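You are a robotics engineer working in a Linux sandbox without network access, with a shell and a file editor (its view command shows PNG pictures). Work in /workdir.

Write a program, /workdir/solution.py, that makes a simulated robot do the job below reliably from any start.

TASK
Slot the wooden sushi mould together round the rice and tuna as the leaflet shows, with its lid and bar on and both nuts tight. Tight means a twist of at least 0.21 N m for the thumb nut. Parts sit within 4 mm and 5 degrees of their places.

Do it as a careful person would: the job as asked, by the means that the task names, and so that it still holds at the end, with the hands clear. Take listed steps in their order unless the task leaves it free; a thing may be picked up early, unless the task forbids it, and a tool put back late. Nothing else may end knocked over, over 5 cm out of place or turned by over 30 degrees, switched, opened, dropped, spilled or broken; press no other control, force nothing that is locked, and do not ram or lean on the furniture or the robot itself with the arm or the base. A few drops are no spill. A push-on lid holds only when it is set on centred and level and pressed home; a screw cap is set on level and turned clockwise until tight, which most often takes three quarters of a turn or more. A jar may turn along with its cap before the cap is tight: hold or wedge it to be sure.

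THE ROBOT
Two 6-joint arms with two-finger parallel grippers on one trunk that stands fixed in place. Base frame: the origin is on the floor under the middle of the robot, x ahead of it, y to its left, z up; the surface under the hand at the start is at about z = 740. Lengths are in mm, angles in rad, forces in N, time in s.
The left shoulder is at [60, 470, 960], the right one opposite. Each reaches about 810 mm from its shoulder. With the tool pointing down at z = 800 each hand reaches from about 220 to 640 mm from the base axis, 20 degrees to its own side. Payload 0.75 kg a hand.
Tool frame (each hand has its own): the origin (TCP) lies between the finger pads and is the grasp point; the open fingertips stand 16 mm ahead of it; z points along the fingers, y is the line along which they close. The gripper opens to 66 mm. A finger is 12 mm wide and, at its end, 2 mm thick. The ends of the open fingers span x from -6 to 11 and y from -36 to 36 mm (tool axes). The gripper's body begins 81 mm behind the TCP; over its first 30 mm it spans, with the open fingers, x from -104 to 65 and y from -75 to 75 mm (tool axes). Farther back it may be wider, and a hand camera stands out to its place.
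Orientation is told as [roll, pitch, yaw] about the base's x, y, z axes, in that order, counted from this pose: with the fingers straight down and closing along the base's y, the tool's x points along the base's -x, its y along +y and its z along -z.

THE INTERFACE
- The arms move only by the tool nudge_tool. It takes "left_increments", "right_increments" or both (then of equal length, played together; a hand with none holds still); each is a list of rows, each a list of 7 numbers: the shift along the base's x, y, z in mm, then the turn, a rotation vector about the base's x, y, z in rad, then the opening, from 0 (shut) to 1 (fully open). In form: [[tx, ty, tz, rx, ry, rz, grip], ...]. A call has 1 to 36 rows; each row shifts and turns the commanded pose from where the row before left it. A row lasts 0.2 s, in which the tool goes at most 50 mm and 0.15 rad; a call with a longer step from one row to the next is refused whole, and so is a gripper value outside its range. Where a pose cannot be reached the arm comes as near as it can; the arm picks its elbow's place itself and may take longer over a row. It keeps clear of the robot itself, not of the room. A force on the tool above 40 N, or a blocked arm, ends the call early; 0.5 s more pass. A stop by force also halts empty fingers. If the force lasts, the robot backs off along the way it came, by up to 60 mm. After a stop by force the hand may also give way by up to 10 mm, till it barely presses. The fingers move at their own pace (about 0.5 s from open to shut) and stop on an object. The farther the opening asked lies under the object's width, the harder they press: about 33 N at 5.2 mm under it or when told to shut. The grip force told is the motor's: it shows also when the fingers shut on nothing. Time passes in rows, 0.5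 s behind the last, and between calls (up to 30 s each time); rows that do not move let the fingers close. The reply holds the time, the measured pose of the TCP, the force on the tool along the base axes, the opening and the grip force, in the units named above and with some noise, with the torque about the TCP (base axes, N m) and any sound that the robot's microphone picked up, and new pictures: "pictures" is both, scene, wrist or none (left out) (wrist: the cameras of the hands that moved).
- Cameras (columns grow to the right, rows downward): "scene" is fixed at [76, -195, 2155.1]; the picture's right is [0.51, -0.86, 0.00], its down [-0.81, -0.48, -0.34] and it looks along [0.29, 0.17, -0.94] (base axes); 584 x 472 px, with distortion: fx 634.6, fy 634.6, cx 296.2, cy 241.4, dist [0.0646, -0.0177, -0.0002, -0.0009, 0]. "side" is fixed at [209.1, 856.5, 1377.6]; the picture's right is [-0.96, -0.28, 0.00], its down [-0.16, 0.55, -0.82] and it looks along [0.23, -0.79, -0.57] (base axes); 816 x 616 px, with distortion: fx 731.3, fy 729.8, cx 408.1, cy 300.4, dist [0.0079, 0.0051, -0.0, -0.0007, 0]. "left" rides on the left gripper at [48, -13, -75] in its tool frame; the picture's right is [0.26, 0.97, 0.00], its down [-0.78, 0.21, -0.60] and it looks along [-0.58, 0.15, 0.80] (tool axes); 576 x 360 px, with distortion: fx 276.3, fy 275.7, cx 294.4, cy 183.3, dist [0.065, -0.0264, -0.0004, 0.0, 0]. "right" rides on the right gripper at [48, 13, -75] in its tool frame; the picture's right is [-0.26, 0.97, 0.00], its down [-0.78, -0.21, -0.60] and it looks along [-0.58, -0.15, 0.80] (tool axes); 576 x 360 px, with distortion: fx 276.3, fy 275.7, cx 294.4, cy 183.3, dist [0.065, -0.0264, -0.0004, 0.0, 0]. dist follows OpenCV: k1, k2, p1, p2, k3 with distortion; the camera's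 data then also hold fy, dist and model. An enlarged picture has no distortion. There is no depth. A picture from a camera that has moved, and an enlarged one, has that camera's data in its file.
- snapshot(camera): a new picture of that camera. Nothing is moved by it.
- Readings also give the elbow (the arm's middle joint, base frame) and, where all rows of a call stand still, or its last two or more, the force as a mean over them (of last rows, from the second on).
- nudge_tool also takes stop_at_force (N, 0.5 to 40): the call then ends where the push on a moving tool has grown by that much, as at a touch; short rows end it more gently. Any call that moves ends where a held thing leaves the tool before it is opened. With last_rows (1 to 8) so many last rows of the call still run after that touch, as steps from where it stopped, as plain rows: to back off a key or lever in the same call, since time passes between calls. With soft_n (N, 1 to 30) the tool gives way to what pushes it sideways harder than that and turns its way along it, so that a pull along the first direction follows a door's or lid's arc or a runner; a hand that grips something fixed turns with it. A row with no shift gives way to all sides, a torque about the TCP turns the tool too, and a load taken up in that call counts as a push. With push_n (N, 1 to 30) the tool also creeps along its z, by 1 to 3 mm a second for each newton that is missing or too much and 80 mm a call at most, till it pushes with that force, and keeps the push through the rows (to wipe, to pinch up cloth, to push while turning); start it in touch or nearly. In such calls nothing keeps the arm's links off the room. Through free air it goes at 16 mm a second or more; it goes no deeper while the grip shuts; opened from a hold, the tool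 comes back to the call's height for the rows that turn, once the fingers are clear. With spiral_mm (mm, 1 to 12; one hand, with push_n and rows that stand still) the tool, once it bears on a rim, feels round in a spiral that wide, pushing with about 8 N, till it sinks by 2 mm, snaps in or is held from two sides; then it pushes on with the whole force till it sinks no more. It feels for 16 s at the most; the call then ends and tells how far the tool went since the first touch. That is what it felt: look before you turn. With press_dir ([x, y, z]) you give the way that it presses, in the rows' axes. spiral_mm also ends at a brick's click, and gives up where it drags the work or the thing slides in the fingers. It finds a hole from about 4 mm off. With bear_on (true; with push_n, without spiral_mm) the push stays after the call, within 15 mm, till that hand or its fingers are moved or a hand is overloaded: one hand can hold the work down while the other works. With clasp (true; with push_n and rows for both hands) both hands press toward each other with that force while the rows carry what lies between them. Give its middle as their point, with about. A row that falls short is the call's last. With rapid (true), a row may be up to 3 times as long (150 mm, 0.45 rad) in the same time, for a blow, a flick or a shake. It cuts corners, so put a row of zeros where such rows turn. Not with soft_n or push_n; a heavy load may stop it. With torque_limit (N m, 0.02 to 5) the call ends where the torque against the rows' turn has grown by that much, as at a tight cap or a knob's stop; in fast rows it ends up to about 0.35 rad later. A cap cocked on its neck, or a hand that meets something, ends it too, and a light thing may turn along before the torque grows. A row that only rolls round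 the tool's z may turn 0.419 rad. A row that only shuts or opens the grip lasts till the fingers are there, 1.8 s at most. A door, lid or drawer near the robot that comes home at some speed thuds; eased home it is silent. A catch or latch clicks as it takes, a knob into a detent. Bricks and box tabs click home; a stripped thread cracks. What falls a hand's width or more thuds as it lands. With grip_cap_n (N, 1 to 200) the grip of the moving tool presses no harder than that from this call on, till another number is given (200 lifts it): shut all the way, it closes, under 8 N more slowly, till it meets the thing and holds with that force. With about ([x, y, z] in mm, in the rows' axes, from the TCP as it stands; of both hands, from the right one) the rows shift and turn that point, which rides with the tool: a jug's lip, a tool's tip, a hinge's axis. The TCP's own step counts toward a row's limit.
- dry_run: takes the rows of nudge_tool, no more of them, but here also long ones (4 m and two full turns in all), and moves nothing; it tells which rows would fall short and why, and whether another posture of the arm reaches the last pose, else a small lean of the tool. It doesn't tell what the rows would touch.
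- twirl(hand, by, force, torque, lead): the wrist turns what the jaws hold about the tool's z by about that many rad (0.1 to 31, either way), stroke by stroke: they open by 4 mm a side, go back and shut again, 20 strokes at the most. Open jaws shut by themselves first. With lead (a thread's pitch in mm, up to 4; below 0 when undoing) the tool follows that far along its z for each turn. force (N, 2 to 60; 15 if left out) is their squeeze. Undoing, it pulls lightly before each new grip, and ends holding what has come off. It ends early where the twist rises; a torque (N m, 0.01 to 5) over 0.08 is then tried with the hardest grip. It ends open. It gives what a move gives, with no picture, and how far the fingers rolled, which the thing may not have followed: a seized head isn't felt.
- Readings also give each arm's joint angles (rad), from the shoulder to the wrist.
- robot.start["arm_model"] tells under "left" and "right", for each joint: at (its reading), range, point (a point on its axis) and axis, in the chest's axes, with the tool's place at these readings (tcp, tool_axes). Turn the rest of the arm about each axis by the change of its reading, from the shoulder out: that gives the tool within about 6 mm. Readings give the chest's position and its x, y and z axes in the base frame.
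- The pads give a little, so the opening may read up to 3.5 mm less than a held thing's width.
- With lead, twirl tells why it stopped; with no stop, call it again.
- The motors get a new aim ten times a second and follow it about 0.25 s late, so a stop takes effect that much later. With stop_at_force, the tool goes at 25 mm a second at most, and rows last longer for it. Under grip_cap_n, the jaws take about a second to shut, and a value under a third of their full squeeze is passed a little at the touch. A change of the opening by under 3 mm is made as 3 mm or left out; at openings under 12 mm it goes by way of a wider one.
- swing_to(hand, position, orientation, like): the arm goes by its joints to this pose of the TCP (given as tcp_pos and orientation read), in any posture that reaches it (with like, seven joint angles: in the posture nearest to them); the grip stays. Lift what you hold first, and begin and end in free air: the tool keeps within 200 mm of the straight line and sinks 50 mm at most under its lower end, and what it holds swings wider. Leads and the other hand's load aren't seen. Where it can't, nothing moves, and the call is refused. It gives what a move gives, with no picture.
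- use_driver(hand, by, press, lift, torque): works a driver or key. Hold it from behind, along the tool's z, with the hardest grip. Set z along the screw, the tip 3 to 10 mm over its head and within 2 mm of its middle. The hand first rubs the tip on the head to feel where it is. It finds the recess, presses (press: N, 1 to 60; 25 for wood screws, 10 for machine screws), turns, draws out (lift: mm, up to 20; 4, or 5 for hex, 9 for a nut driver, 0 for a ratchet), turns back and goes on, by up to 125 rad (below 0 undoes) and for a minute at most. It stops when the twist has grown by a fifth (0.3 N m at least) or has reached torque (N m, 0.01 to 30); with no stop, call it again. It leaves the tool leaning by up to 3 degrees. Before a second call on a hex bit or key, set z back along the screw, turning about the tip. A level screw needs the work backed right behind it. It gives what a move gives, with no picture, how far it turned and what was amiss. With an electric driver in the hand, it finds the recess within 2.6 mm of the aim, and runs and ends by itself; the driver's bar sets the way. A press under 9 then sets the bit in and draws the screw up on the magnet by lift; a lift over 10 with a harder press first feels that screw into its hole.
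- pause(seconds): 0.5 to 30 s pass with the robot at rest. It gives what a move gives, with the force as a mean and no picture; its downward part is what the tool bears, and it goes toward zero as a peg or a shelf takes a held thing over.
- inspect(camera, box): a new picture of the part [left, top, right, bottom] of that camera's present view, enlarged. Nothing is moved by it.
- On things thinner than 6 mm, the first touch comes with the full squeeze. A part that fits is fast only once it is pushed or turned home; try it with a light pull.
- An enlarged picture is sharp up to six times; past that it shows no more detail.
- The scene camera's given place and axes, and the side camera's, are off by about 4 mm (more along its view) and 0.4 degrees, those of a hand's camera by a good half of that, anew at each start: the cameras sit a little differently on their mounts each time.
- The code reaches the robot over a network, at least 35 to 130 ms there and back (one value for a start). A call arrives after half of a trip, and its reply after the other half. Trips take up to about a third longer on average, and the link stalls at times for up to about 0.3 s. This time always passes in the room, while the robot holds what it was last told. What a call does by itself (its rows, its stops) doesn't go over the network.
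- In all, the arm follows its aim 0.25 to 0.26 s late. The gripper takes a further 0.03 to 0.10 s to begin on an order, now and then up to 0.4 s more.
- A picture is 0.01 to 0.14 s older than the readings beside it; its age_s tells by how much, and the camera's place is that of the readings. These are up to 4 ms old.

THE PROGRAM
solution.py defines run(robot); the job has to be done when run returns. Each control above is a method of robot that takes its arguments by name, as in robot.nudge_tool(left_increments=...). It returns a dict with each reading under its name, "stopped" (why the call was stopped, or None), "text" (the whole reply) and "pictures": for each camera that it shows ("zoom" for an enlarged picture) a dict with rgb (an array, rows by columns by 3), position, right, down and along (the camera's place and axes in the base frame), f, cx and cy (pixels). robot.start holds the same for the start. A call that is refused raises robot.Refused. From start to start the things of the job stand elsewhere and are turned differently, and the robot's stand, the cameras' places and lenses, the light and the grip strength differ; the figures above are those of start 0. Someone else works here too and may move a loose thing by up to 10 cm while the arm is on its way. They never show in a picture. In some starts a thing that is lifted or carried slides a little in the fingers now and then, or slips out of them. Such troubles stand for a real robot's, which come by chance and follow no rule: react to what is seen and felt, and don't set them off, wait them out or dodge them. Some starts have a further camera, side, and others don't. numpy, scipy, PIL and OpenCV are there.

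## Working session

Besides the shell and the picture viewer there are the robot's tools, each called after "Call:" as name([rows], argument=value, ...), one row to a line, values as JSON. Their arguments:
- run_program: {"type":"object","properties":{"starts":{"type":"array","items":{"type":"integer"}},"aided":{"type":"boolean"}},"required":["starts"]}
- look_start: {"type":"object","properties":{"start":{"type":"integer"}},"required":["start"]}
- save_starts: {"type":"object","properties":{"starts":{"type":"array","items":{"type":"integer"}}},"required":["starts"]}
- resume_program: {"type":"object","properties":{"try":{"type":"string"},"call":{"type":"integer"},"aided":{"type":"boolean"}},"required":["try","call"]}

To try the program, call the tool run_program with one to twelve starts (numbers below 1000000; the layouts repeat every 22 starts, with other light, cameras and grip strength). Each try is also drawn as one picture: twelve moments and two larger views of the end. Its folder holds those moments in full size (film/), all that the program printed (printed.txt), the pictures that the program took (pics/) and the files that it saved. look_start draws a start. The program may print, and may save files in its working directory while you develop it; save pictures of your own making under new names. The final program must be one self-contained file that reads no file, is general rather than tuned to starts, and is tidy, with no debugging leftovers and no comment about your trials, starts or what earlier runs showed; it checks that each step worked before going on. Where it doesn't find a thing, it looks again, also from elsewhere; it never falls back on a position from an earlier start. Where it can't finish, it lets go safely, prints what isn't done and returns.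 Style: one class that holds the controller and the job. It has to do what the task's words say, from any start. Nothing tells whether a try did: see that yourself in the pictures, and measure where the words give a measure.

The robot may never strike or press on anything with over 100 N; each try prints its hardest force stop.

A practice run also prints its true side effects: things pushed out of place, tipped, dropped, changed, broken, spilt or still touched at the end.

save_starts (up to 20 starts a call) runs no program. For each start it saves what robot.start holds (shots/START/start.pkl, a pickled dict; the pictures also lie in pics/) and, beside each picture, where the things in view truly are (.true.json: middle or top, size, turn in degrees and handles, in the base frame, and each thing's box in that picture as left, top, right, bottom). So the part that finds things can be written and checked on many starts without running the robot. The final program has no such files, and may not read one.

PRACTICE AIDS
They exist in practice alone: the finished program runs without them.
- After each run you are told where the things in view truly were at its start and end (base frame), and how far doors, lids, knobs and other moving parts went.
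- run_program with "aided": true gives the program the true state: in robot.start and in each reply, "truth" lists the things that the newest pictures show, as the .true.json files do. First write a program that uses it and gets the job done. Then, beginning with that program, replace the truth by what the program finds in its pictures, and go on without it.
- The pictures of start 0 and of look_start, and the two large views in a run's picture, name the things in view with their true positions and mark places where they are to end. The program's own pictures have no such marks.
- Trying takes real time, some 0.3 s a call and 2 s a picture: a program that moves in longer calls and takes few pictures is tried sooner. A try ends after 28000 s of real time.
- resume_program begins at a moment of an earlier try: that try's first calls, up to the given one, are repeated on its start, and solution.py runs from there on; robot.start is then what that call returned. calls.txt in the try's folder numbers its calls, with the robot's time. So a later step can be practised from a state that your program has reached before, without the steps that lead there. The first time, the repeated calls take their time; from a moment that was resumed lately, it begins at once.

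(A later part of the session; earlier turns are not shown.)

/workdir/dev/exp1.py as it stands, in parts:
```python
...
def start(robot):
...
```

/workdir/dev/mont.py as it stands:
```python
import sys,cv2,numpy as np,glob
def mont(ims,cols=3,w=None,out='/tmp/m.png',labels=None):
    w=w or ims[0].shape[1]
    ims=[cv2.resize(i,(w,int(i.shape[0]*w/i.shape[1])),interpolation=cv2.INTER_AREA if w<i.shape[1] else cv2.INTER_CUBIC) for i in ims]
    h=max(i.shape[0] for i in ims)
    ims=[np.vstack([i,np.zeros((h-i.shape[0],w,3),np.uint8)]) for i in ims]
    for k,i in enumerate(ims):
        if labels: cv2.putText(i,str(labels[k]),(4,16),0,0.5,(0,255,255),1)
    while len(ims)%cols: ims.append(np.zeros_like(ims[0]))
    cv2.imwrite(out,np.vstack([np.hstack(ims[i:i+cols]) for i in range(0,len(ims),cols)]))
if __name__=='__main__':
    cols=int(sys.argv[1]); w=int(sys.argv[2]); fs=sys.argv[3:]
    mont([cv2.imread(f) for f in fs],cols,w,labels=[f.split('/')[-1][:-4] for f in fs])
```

View /tmp/m.png

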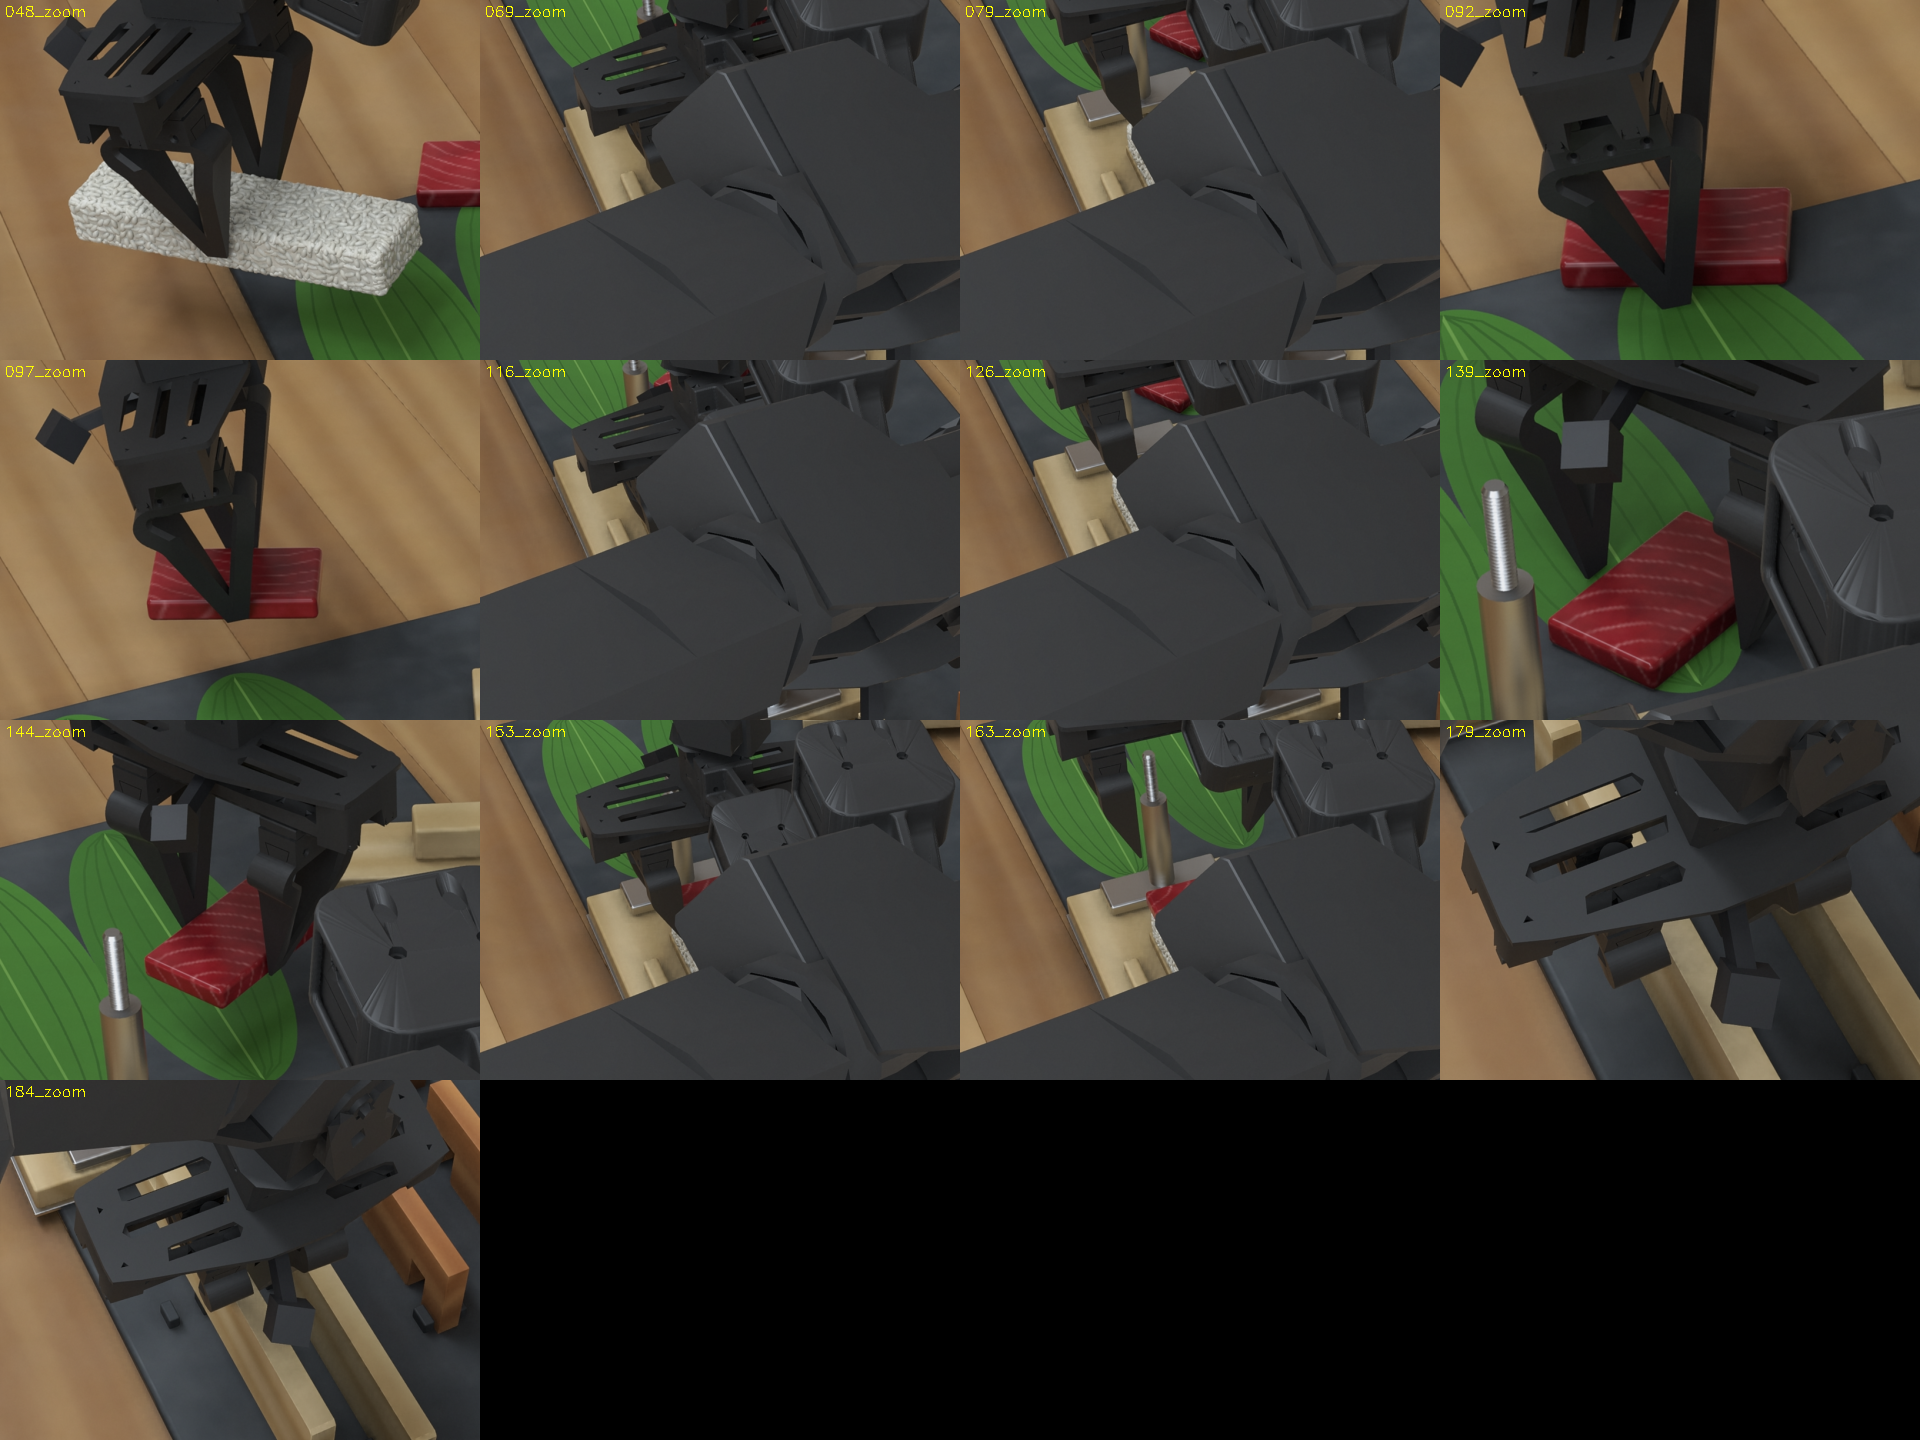

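```bash
cd /workdir/runs/013_start5; python ../../dev/mont.py 2 864 fit/012* fit/017* fit/018* fit/025* fit/060* fit/061*; cd /workdir; cat > solution.py <<'E'
import sys; sys.path.insert(0,'/workdir/dev')
def run(robot):
    print(robot.start['text'][:1500])
E
```

```text
(no output)
```

View /tmp/m.png

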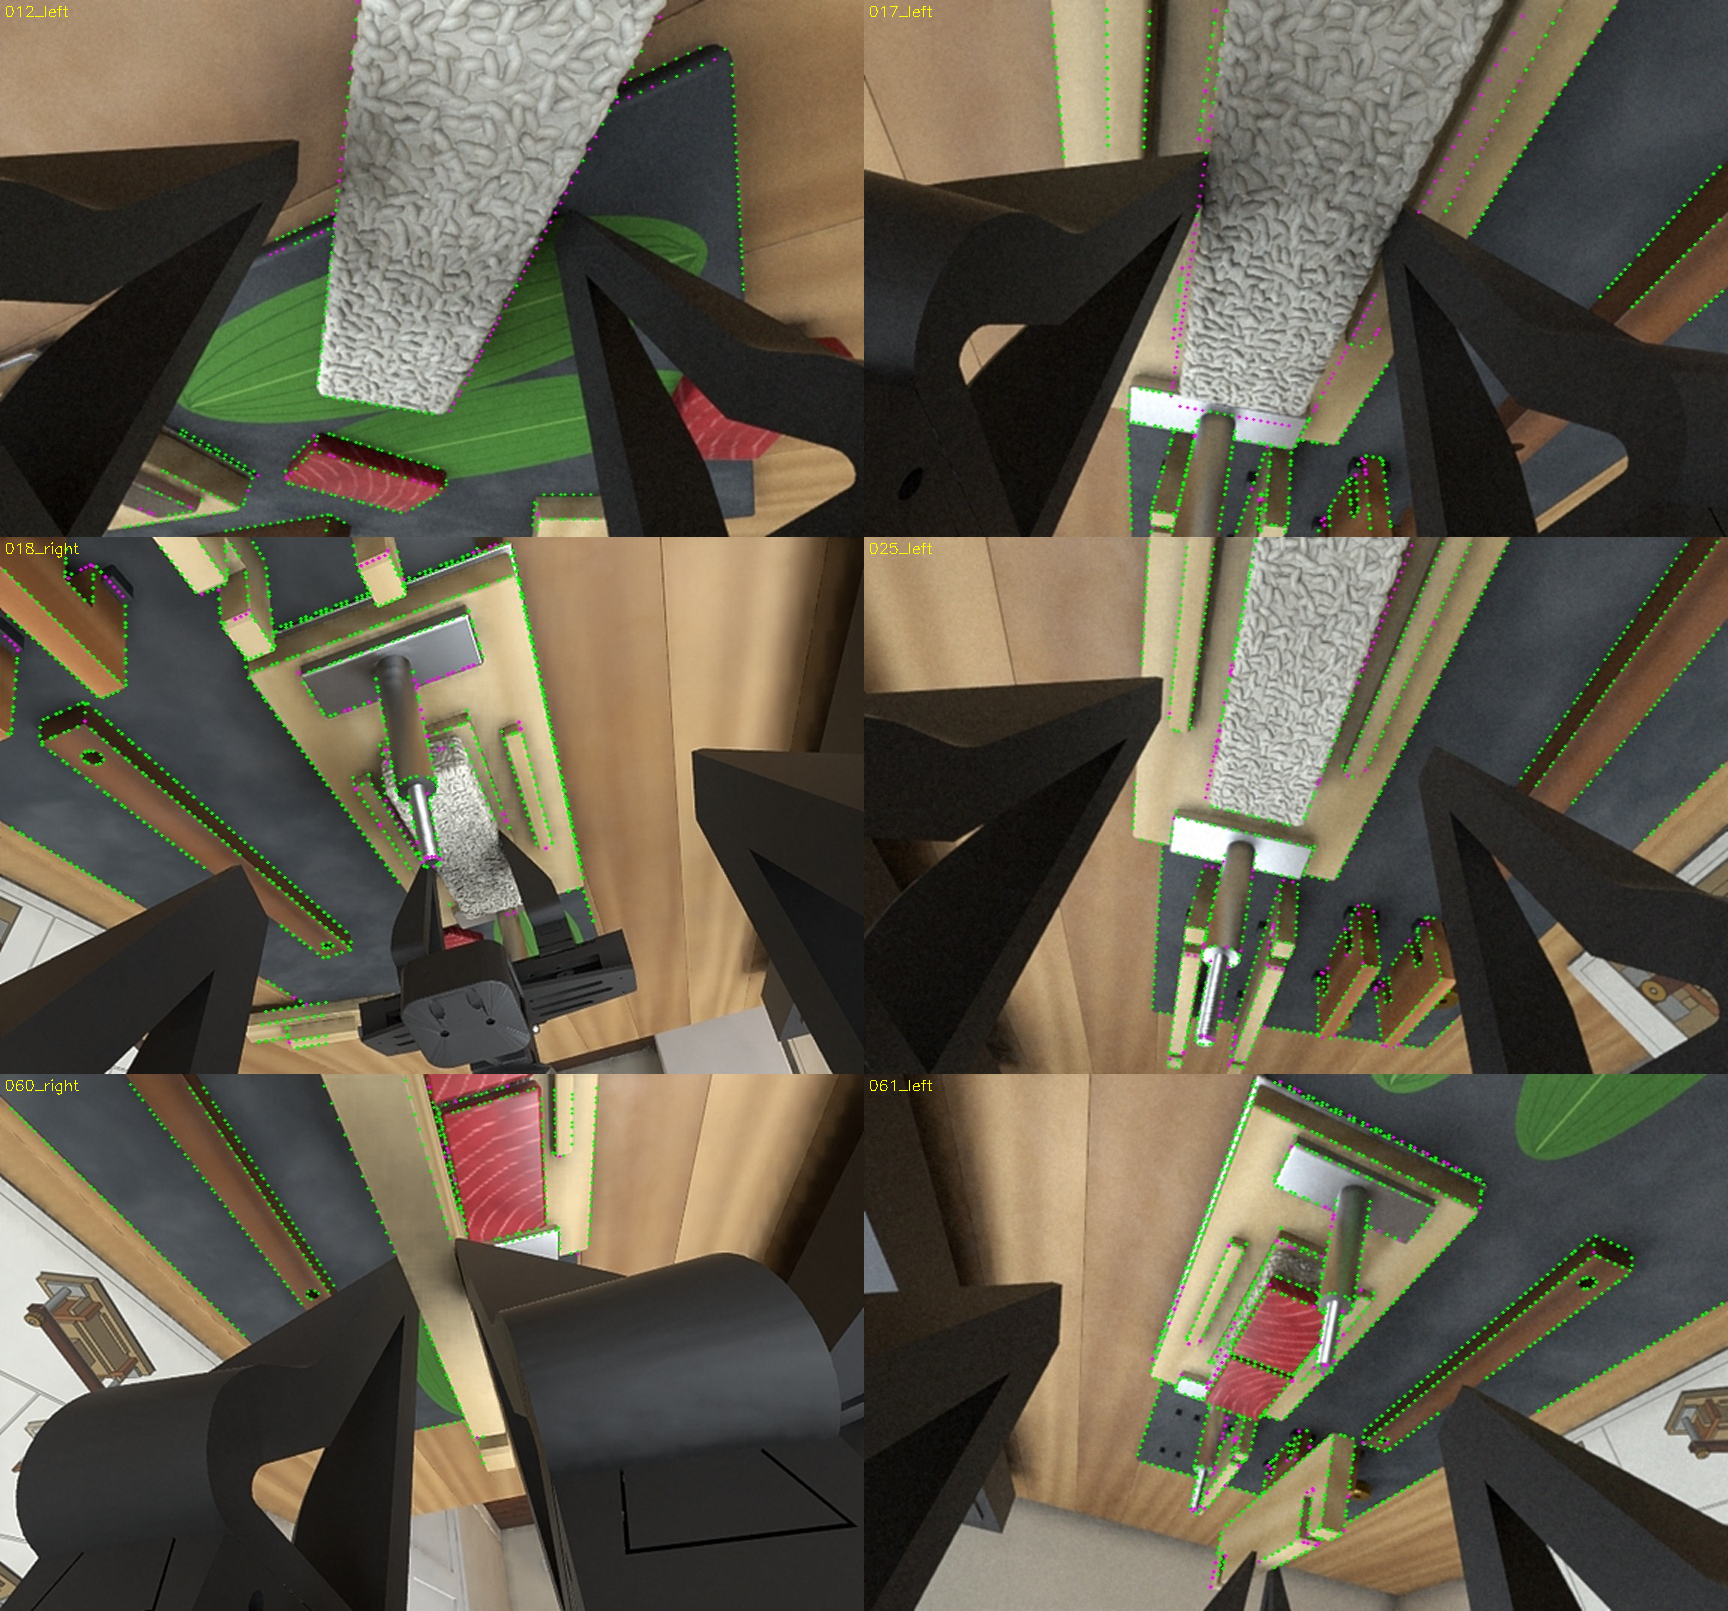

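Call:
resume_program(try="013_start5", call=156)

```text
start 5: the program ran to its end; ended at 296 s after 0 calls; force stops 0; side effects: press long0 is still touched; picture: runs/014_start5/film.png
truly, at the start (base frame, mm): mould base middle [398.0, 27.0, 815.0], turned -93.0 degrees; rice bar middle [348.0, 354.0, 761.0], turned 137.0 degrees; tuna slice middle [488.0, 412.0, 754.0], turned -24.0 degrees; tuna slice middle [486.0, 235.0, 754.0], turned 29.0 degrees; long wall middle [372.0, -257.0, 774.0], turned -91.0 degrees; long wall middle [427.0, -258.0, 774.0], turned -91.0 degrees; end wall middle [488.0, -214.0, 774.0], turned -91.0 degrees; end wall middle [543.0, -215.0, 774.0], turned -91.0 degrees; mould lid middle [643.0, 298.0, 765.0], turned -21.0 degrees; clamp bar middle [552.0, 20.0, 756.0], turned -91.0 degrees; thumb nut middle [588.0, -249.0, 757.0], turned 87.0 degrees; thumb nut middle [511.0, -318.0, 757.0], turned 163.0 degrees; black cutting board middle [492.0, 21.0, 748.0], turned -91.0 degrees
truly, at the end (base frame, mm): mould base middle [398.0, 27.0, 815.0], turned -93.0 degrees; rice bar middle [398.0, 24.0, 789.0], turned 88.0 degrees; tuna slice middle [398.0, -12.0, 806.0], turned -93.0 degrees; tuna slice middle [400.0, 68.0, 806.0], turned -93.0 degrees; long wall middle [428.0, 10.0, 914.0], turned -92.0 degrees; long wall middle [427.0, -258.0, 774.0], turned -91.0 degrees; end wall middle [488.0, -214.0, 774.0], turned -91.0 degrees; end wall middle [543.0, -215.0, 774.0], turned -91.0 degrees; mould lid middle [643.0, 298.0, 765.0], turned -21.0 degrees; clamp bar middle [552.0, 20.0, 756.0], turned -91.0 degrees; thumb nut middle [588.0, -249.0, 757.0], turned 87.0 degrees; thumb nut middle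 [511.0, -318.0, 757.0], turned 163.0 degrees; black cutting board middle [492.0, 21.0, 748.0], turned -91.0 degrees; sushi mould leaflet middle [783.0, 9.0, 873.0], turned -90.0 degrees
time: 295.5
left_tcp_pos: [354.8, 303.6, 999.4]
left_orientation: [-0.066, -0.609, -1.41]
left_contact_force: [1.0, -1.0, -1.5]
left_moment: [-0.04, -0.04, 0.04]
left_finger_gap: 65.5
left_gripper_force: 0.0
left_joint angles: [0.176, -0.155, 0.0, 2.075, 0.658, 1.161, -1.506]
left_elbow: [71.9, 468.1, 1265.9]
right_tcp_pos: [435.0, 3.6, 950.1]
right_orientation: [0.11, -0.262, 1.52]
right_contact_force: [-6.7, -5.4, -1.4]
right_moment: [0.1, -0.14, -0.05]
right_finger_gap: 10.9
right_gripper_force: 33.0
right_joint angles: [0.819, 1.025, 0.0, 0.286, 0.255, 1.696, -0.668]
right_elbow: [255.9, -259.9, 1065.0]
right hand out of reach, approached as far as the arm can: row 4 (row 4: the arm is stretched; short by 19.0 mm and 0.035 rad)
right joints allow a turn about the tool's z of: [3.665, -2.269]
chest position: [-0.1, -0.0, 959.9]
chest axes: [[1.0, 0.0, 0.0], [0.0, 1.0, 0.0], [0.0, 0.0, 1.0]]
```

```bash
cd /workdir; ls dev dev/src; wc -l dev/src/*.py dev/*.py
```

```text
dev:
__pycache__
build.py
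dimfit.py
exp1.py
fingerfit.py
fingerfit2.py
geom.py
head.py
kin.py
layouts.py
main.py
mont.py
offl1.py
regress.py
src
tools.py
util.py

dev/src:
a_geometry.py
b_vision.py
c_models.py
d_estimate.py
e_motion.py
  175 dev/src/a_geometry.py
   94 dev/src/b_vision.py
   90 dev/src/c_models.py
  197 dev/src/d_estimate.py
   91 dev/src/e_motion.py
    2 dev/build.py
   83 dev/dimfit.py
   70 dev/exp1.py
   24 dev/fingerfit.py
   54 dev/fingerfit2.py
  164 dev/geom.py
   29 dev/head.py
   29 dev/kin.py
   24 dev/layouts.py
  647 dev/main.py
   13 dev/mont.py
   27 dev/offl1.py
   29 dev/regress.py
   46 dev/tools.py
    8 dev/util.py
 1896 total
```

```bash
cd /workdir/dev; cat src/a_geometry.py src/b_vision.py
```

```text
import functools
import itertools
from types import SimpleNamespace as Record

import cv2
import numpy as np
from scipy.linalg import block_diag
from scipy.spatial.transform import Rotation

X, Y, Z = np.eye(3)
SIGNS = np.array(list(itertools.product((-1, 1), repeat=3)))


# ------------------------------------------------------------------ poses (4 x 4, mm)

def pose(place=(0, 0, 0), turn=(0, 0, 0)):
    """The pose with this origin and this rotation vector or matrix."""
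    out, turn = np.eye(4), np.array(turn, float)
    out[:3, :3] = turn if turn.ndim == 2 else cv2.Rodrigues(turn)[0]
    out[:3, 3] = place
    return out


def inverse(frame):
    return pose(-frame[:3, :3].T @ frame[:3, 3], frame[:3, :3].T)


def rotvec(matrix):
    return Rotation.from_matrix(matrix[:3, :3]).as_rotvec()


def offset(start, end):
    """Shift and turn from one pose to another, in the axes of the first."""
    step = inverse(start) @ end
    return np.r_[step[:3, 3], rotvec(step)]


def moved(frame, step):
    """The pose after a shift and turn in its own axes."""
    return frame @ pose(step[:3], step[3:])


def carried(frame):
    """The matrix that takes small steps of a parent to those of this child frame."""
    back = frame[:3, :3].T
    return np.block([[back, back @ np.cross(frame[:3, 3], np.eye(3))], [np.zeros((3, 3)), back]])


def apply(frame, points):
    return np.asarray(points, float) @ frame[:3, :3].T + frame[:3, 3]


def norm(vectors):
    return np.linalg.norm(vectors, axis=-1)


def unit(vectors):
    return vectors / (norm(vectors)[..., None] + 1e-12)


def heading(vector):
    return np.arctan2(vector[1], vector[0])


def wrap(angle, period=2 * np.pi):
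    return (angle + period / 2) % period - period / 2


def spread(shift, turn):
    """The covariance of a pose, from deviations in mm and degrees."""
    return np.diag(np.r_[np.ones(3) * shift, np.ones(3) * np.radians(turn)] ** 2)


# ------------------------------------------------------------------ solids and their edges

SPACING = 2.5


def strung(start, end):
    """Evenly spaced points between two ends."""
    count = max(1, round(norm(end - start) / SPACING))
    return start + np.outer((np.arange(count) + 0.5) / count, end - start)


def wedge(corners, bevel=0.0):
    """A convex six-sided piece, from its corners in the order of SIGNS."""
    planes, edges = {}, []
    for axis, sign in itertools.product(range(3), (-1, 1)):
        face = corners[SIGNS[:, axis] == sign]
        normal = unit(np.cross(face[3] - face[0], face[2] - face[1]))
        normal *= np.sign(normal @ (face.mean(0) - corners.mean(0)))
        planes[axis, sign] = np.r_[normal, -normal @ face.mean(0)]
    for one, two in itertools.combinations(planes, 2):
        if one[0] != two[0]:
            start, end = corners[(SIGNS[:, one[0]] == one[1]) & (SIGNS[:, two[0]] == two[1])]
            trim = (bevel + 0.3) * unit(end - start)
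            edges.append([[*point, *planes[one][:3], *planes[two][:3]] for point in strung(start + trim, end - trim)])
    return Record(planes=np.array(list(planes.values())), edges=edges, bevel=bevel, corners=corners, round=False)


def block(length, width, bottom, top, x=0.0, y=0.0, bevel=0.0):
    return wedge((x, y, (bottom + top) / 2) + SIGNS * (length, width, top - bottom) / 2, bevel)


def rod(diameter, bottom, top, x=0.0, bevel=0.0):
    """An upright cylinder."""
    count = max(16, round(np.pi * diameter / SPACING))
    angles = np.arange(count) * 2 * np.pi / count
    radials = np.c_[np.cos(angles), np.sin(angles), np.zeros(count)]
    sides = np.c_[radials, -diameter / 2 * np.cos(np.pi / count) - x * radials[:, 0]]
    edges = [[[*(diameter / 2 * radial + (x, 0, height)), *end, *radial] for radial in arc]
             for height, end in ((bottom, -Z), (top, Z)) for arc in np.array_split(radials, 4)]
    return Record(planes=np.r_[sides, [[0, 0, -1, bottom], [0, 0, 1, -top]]], edges=edges, bevel=bevel,
                  corners=block(diameter, diameter, bottom, top, x).corners, round=True)


def clearance(model, points):
    """About how far each point lies outside the solid (below zero: inside)."""
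    return np.min([(points @ piece.planes[:, :3].T + piece.planes[:, 3]).max(-1) for piece in model.pieces], 0)


def solid(pieces, holes=(), creased=True):
    """A solid, with points along its edges and the normals of the two faces at each.

    Of a solid that is not creased only the silhouette shows in pictures.
    """
    model = Record(pieces=pieces, creased=creased)
    edges = [(edge, piece.bevel, index >= len(pieces)) for index, piece in enumerate([*pieces, *holes])
             for edge in piece.edges]
    rows = np.array([[*row, bevel, bore, number] for number, (edge, bevel, bore) in enumerate(edges) for row in edge])
    points, first, second, bore = rows[:, :3], rows[:, 3:6], rows[:, 6:9], rows[:, 10] > 0
    probes = points + 0.2 * np.array([first - second, second - first, first + second])
    keep = (clearance(model, probes) > 0).all(0) | bore
    model.points, model.first, model.second = points[keep], first[keep], np.where(bore[:, None], -second, second)[keep]
    model.bevel, model.bore, model.edge = rows[keep, 9], bore[keep], rows[keep, 11].astype(int)
    corners = np.concatenate([piece.corners for piece in pieces])
    model.low, model.high = corners.min(0), corners.max(0)
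    model.middle, model.size = (model.low + model.high) / 2, model.high - model.low
    return model


def hides(model, eye, points, margin=0.0):
    """Which of the points the solid, grown by the margin, hides from the eye (all in its frame)."""
    hidden = np.zeros(len(points), bool)
    for piece in model.pieces:
        normals, levels = piece.planes[:, :3], piece.planes[:, 3] - margin + 0.3 * piece.bevel
        start, slope = points @ normals.T + levels, (eye - points) @ normals.T
        share = -start / np.where(np.abs(slope) < 1e-9, 1e-9, slope)
        entering = slope <= -1e-9
        hidden |= np.where(entering, share, 0).max(1) < np.where(entering, 1, share).min(1).clip(max=1)
    return hidden


def outline(model, eye):
    """The edges that face the eye, as rows of a point, the edge's direction and its number."""
    sight = unit(eye - model.points)
    facing = np.c_[(sight * model.first).sum(1), (sight * model.second).sum(1)]
    along, normal = unit(np.cross(model.first, model.second)), unit(model.first + model.second)
    grazing = unit(np.cross(along, sight))
    grazing *= np.sign((grazing * normal).sum(1))[:, None]
    rim = (facing.min(1) < 0.05) & ~model.bore
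    normal = np.where(rim[:, None], grazing, normal)
    points = model.points + model.bevel[:, None] * (normal - model.first - model.second)
    keep = (np.where(model.bore, facing[:, 0], facing.max(1)) > 0.05) & (rim | model.creased)
    parts = [np.c_[points, along, model.edge, normal][keep]]
    for piece in model.pieces:
        middle, half = piece.corners.mean(0), np.ptp(piece.corners, axis=0) / 2
        away = norm((eye - middle)[:2])
        for side in (-1, 1) if piece.round and away > 1.2 * half[0] else ():
            radial = pose(turn=Z * (heading(eye - middle) + side * np.arccos(half[0] / away)))[:3, 0]
            flank, reach = middle + half[0] * radial, Z * (half[2] - piece.bevel - 0.5)
            number = model.edge.max() + len(parts)
            parts.append([[*point, *Z, number, *radial] for point in strung(flank - reach, flank + reach)])
    rows = np.concatenate(parts)
    return rows[~hides(model, eye, rows[:, :3] + 0.3 * rows[:, 7:], -0.1), :7]


# ------------------------------------------------------------------ finding a solid's edges in a picture

def picture_frame(picture):
    axes = np.c_[picture['right'], picture['down'], picture['along']]
    return pose(picture['position'], Rotation.from_matrix(axes).as_matrix())


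def make_view(picture):
    """An undistorted picture as log brightness and two colour differences, so that edges count by contrast."""
    mixing = np.array([[0.58, 0.58, 0.58], [1.2, -1.2, 0], [0.7, 0.7, -1.4]], np.float32)
    image = cv2.GaussianBlur(np.log(picture['rgb'].astype(np.float32) + 25) @ mixing.T, (0, 0), 0.9)
    return Record(rgb=picture['rgb'], image=image, frame=picture_frame(picture), f=picture['f'],
                  centre=np.array([picture['cx'], picture['cy']]), size=np.array(image.shape[1::-1]))


def project(view, points):
    """Pixels of points given in the camera's frame."""
    return view.f * points[..., :2] / np.maximum(points[..., 2:], 1e-3) + view.centre


def in_picture(view, points, border=3):
    pixels = project(view, points)
    return (points[..., 2] > 20) & ((pixels > border) & (pixels < view.size - 1 - border)).all(-1)


def sample(image, pixels):
    flat = pixels.astype(np.float32).reshape(len(pixels), -1, 2)
    values = cv2.remap(image, flat[..., 0], flat[..., 1], cv2.INTER_LINEAR, borderMode=cv2.BORDER_REPLICATE)
    return values.reshape(pixels.shape[:-1] + image.shape[2:])


def crossings(view, frame, edges):
    """Pixels of edge points, the way across the edge at each, and how far a step of the solid moves it that way."""
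    points, along = edges[:, :3], edges[:, 3:6]
    seen = apply(frame, points)
    pixels = project(view, seen)
    across = unit(project(view, apply(frame, points + 0.1 * along)) - pixels)[:, ::-1] * (-1, 1)
    slope = np.c_[across * view.f, -((pixels - view.centre) * across).sum(1)] / seen[:, 2:] @ frame[:3, :3]
    return pixels, across, np.c_[slope, np.cross(points, slope)]


def edge_strengths(view, pixels, across, steps):
    """How clearly (0 to 1) an edge of the expected direction lies at each step across."""
    lines = pixels[:, None] + steps[None, :, None] * across[:, None]
    aside = across[:, None, ::-1] * (-2.5, 2.5)
    one, two, three = (np.gradient(sample(view.image, lines + side * aside), 0.5, axis=1) for side in (-1, 0, 1))
    power = ((one + two + three) ** 2).sum(2)
    peak = (power > np.roll(power, 1, 1)) & (power >= np.roll(power, -1, 1))
    peak[:, [0, -1]] = False
    agreed = np.maximum((one * three).sum(2), 0)
    rival = cv2.dilate(agreed, np.ones((1, 21)))
    return peak * agreed / (agreed + 0.025 ** 2 + 0.1 * rival)


def fit_edges(view, frames, edges, doubt, random):
    """Fits the poses of solids in the camera's frame, given guesses and their joint covariance.

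    Many guesses climb to ever sharper edges at once, and the best is refined. The result tells the
    poses, their covariance, and for each solid the share of its edges that the picture bears out.
    """
    guesses, firmness = frames, np.linalg.inv(doubt)
    owner = np.concatenate([np.full(len(each), index) for index, each in enumerate(edges)])
    fellows = np.concatenate([np.bincount(number)[number] for number in (each[:, 6].astype(int) for each in edges)])
    depth = np.concatenate([apply(frame, each[:, :3])[:, 2] for frame, each in zip(frames, edges)])
    noise, share = 0.6 ** 2 + fellows * (0.3 * view.f / depth).clip(0.3) ** 2, 1 / np.sqrt(fellows)
    rows, blur = np.arange(len(owner)), 100.0
    for scatter in (1.0, 0.3, 0.0):
        pixels, across, jacobians = zip(*(crossings(view, frame, each) for frame, each in zip(frames, edges)))
        pixels, across, jacobian = np.concatenate(pixels), np.concatenate(across), block_diag(*jacobians)
        blur = min(blur / 4, np.percentile(np.sqrt(((jacobian @ doubt) * jacobian).sum(1)), 90))
        reach = round(3 * blur) + 4
        steps = np.arange(-reach, reach + 0.1, 0.5)
        strength = edge_strengths(view, pixels, across, steps)
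        home = np.concatenate([offset(frame, guess) for frame, guess in zip(frames, guesses)])
        count = int(min(15 * blur ** 2, 400)) if scatter and blur > 0.8 else 1
        tries = scatter * random.standard_normal((count, len(home))) @ np.linalg.cholesky(doubt).T
        tries[0] = 0
        gain = np.linalg.inv(0.6 * (jacobian.T / noise) @ jacobian + firmness)
        for width in [each for each in (8.0, 4.0, 2.0) if each < blur] + [1.2, 0.8]:
            kernel = np.exp(-0.5 * ((steps[:, None] - steps) / width) ** 2)
            mass = strength @ kernel
            pull = ((strength * steps) @ kernel - mass * steps) / (mass + 0.25) / noise[:, None]
            for _ in range(5):
                index = (2 * (tries @ jacobian.T + reach) + 0.5).astype(int).clip(0, len(steps) - 1)
                tries += (pull[rows, index] @ jacobian - (tries - home) @ firmness) @ gain
        found = mass[rows, index].clip(max=1)
        best = np.argmax(found @ share - 0.25 * (((tries - home) @ firmness) * (tries - home)).sum(1))
        frames = [moved(frame, step) for frame, step in zip(frames, tries[best].reshape(-1, 6))]
    found = found[best]
    return Record(frames=frames, support=np.bincount(owner, found * share) / np.bincount(owner, share),
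                  doubt=np.linalg.inv((jacobian.T * (found / (found + 0.25) / noise)) @ jacobian + firmness),
                  found=found, pixels=pixels)
```

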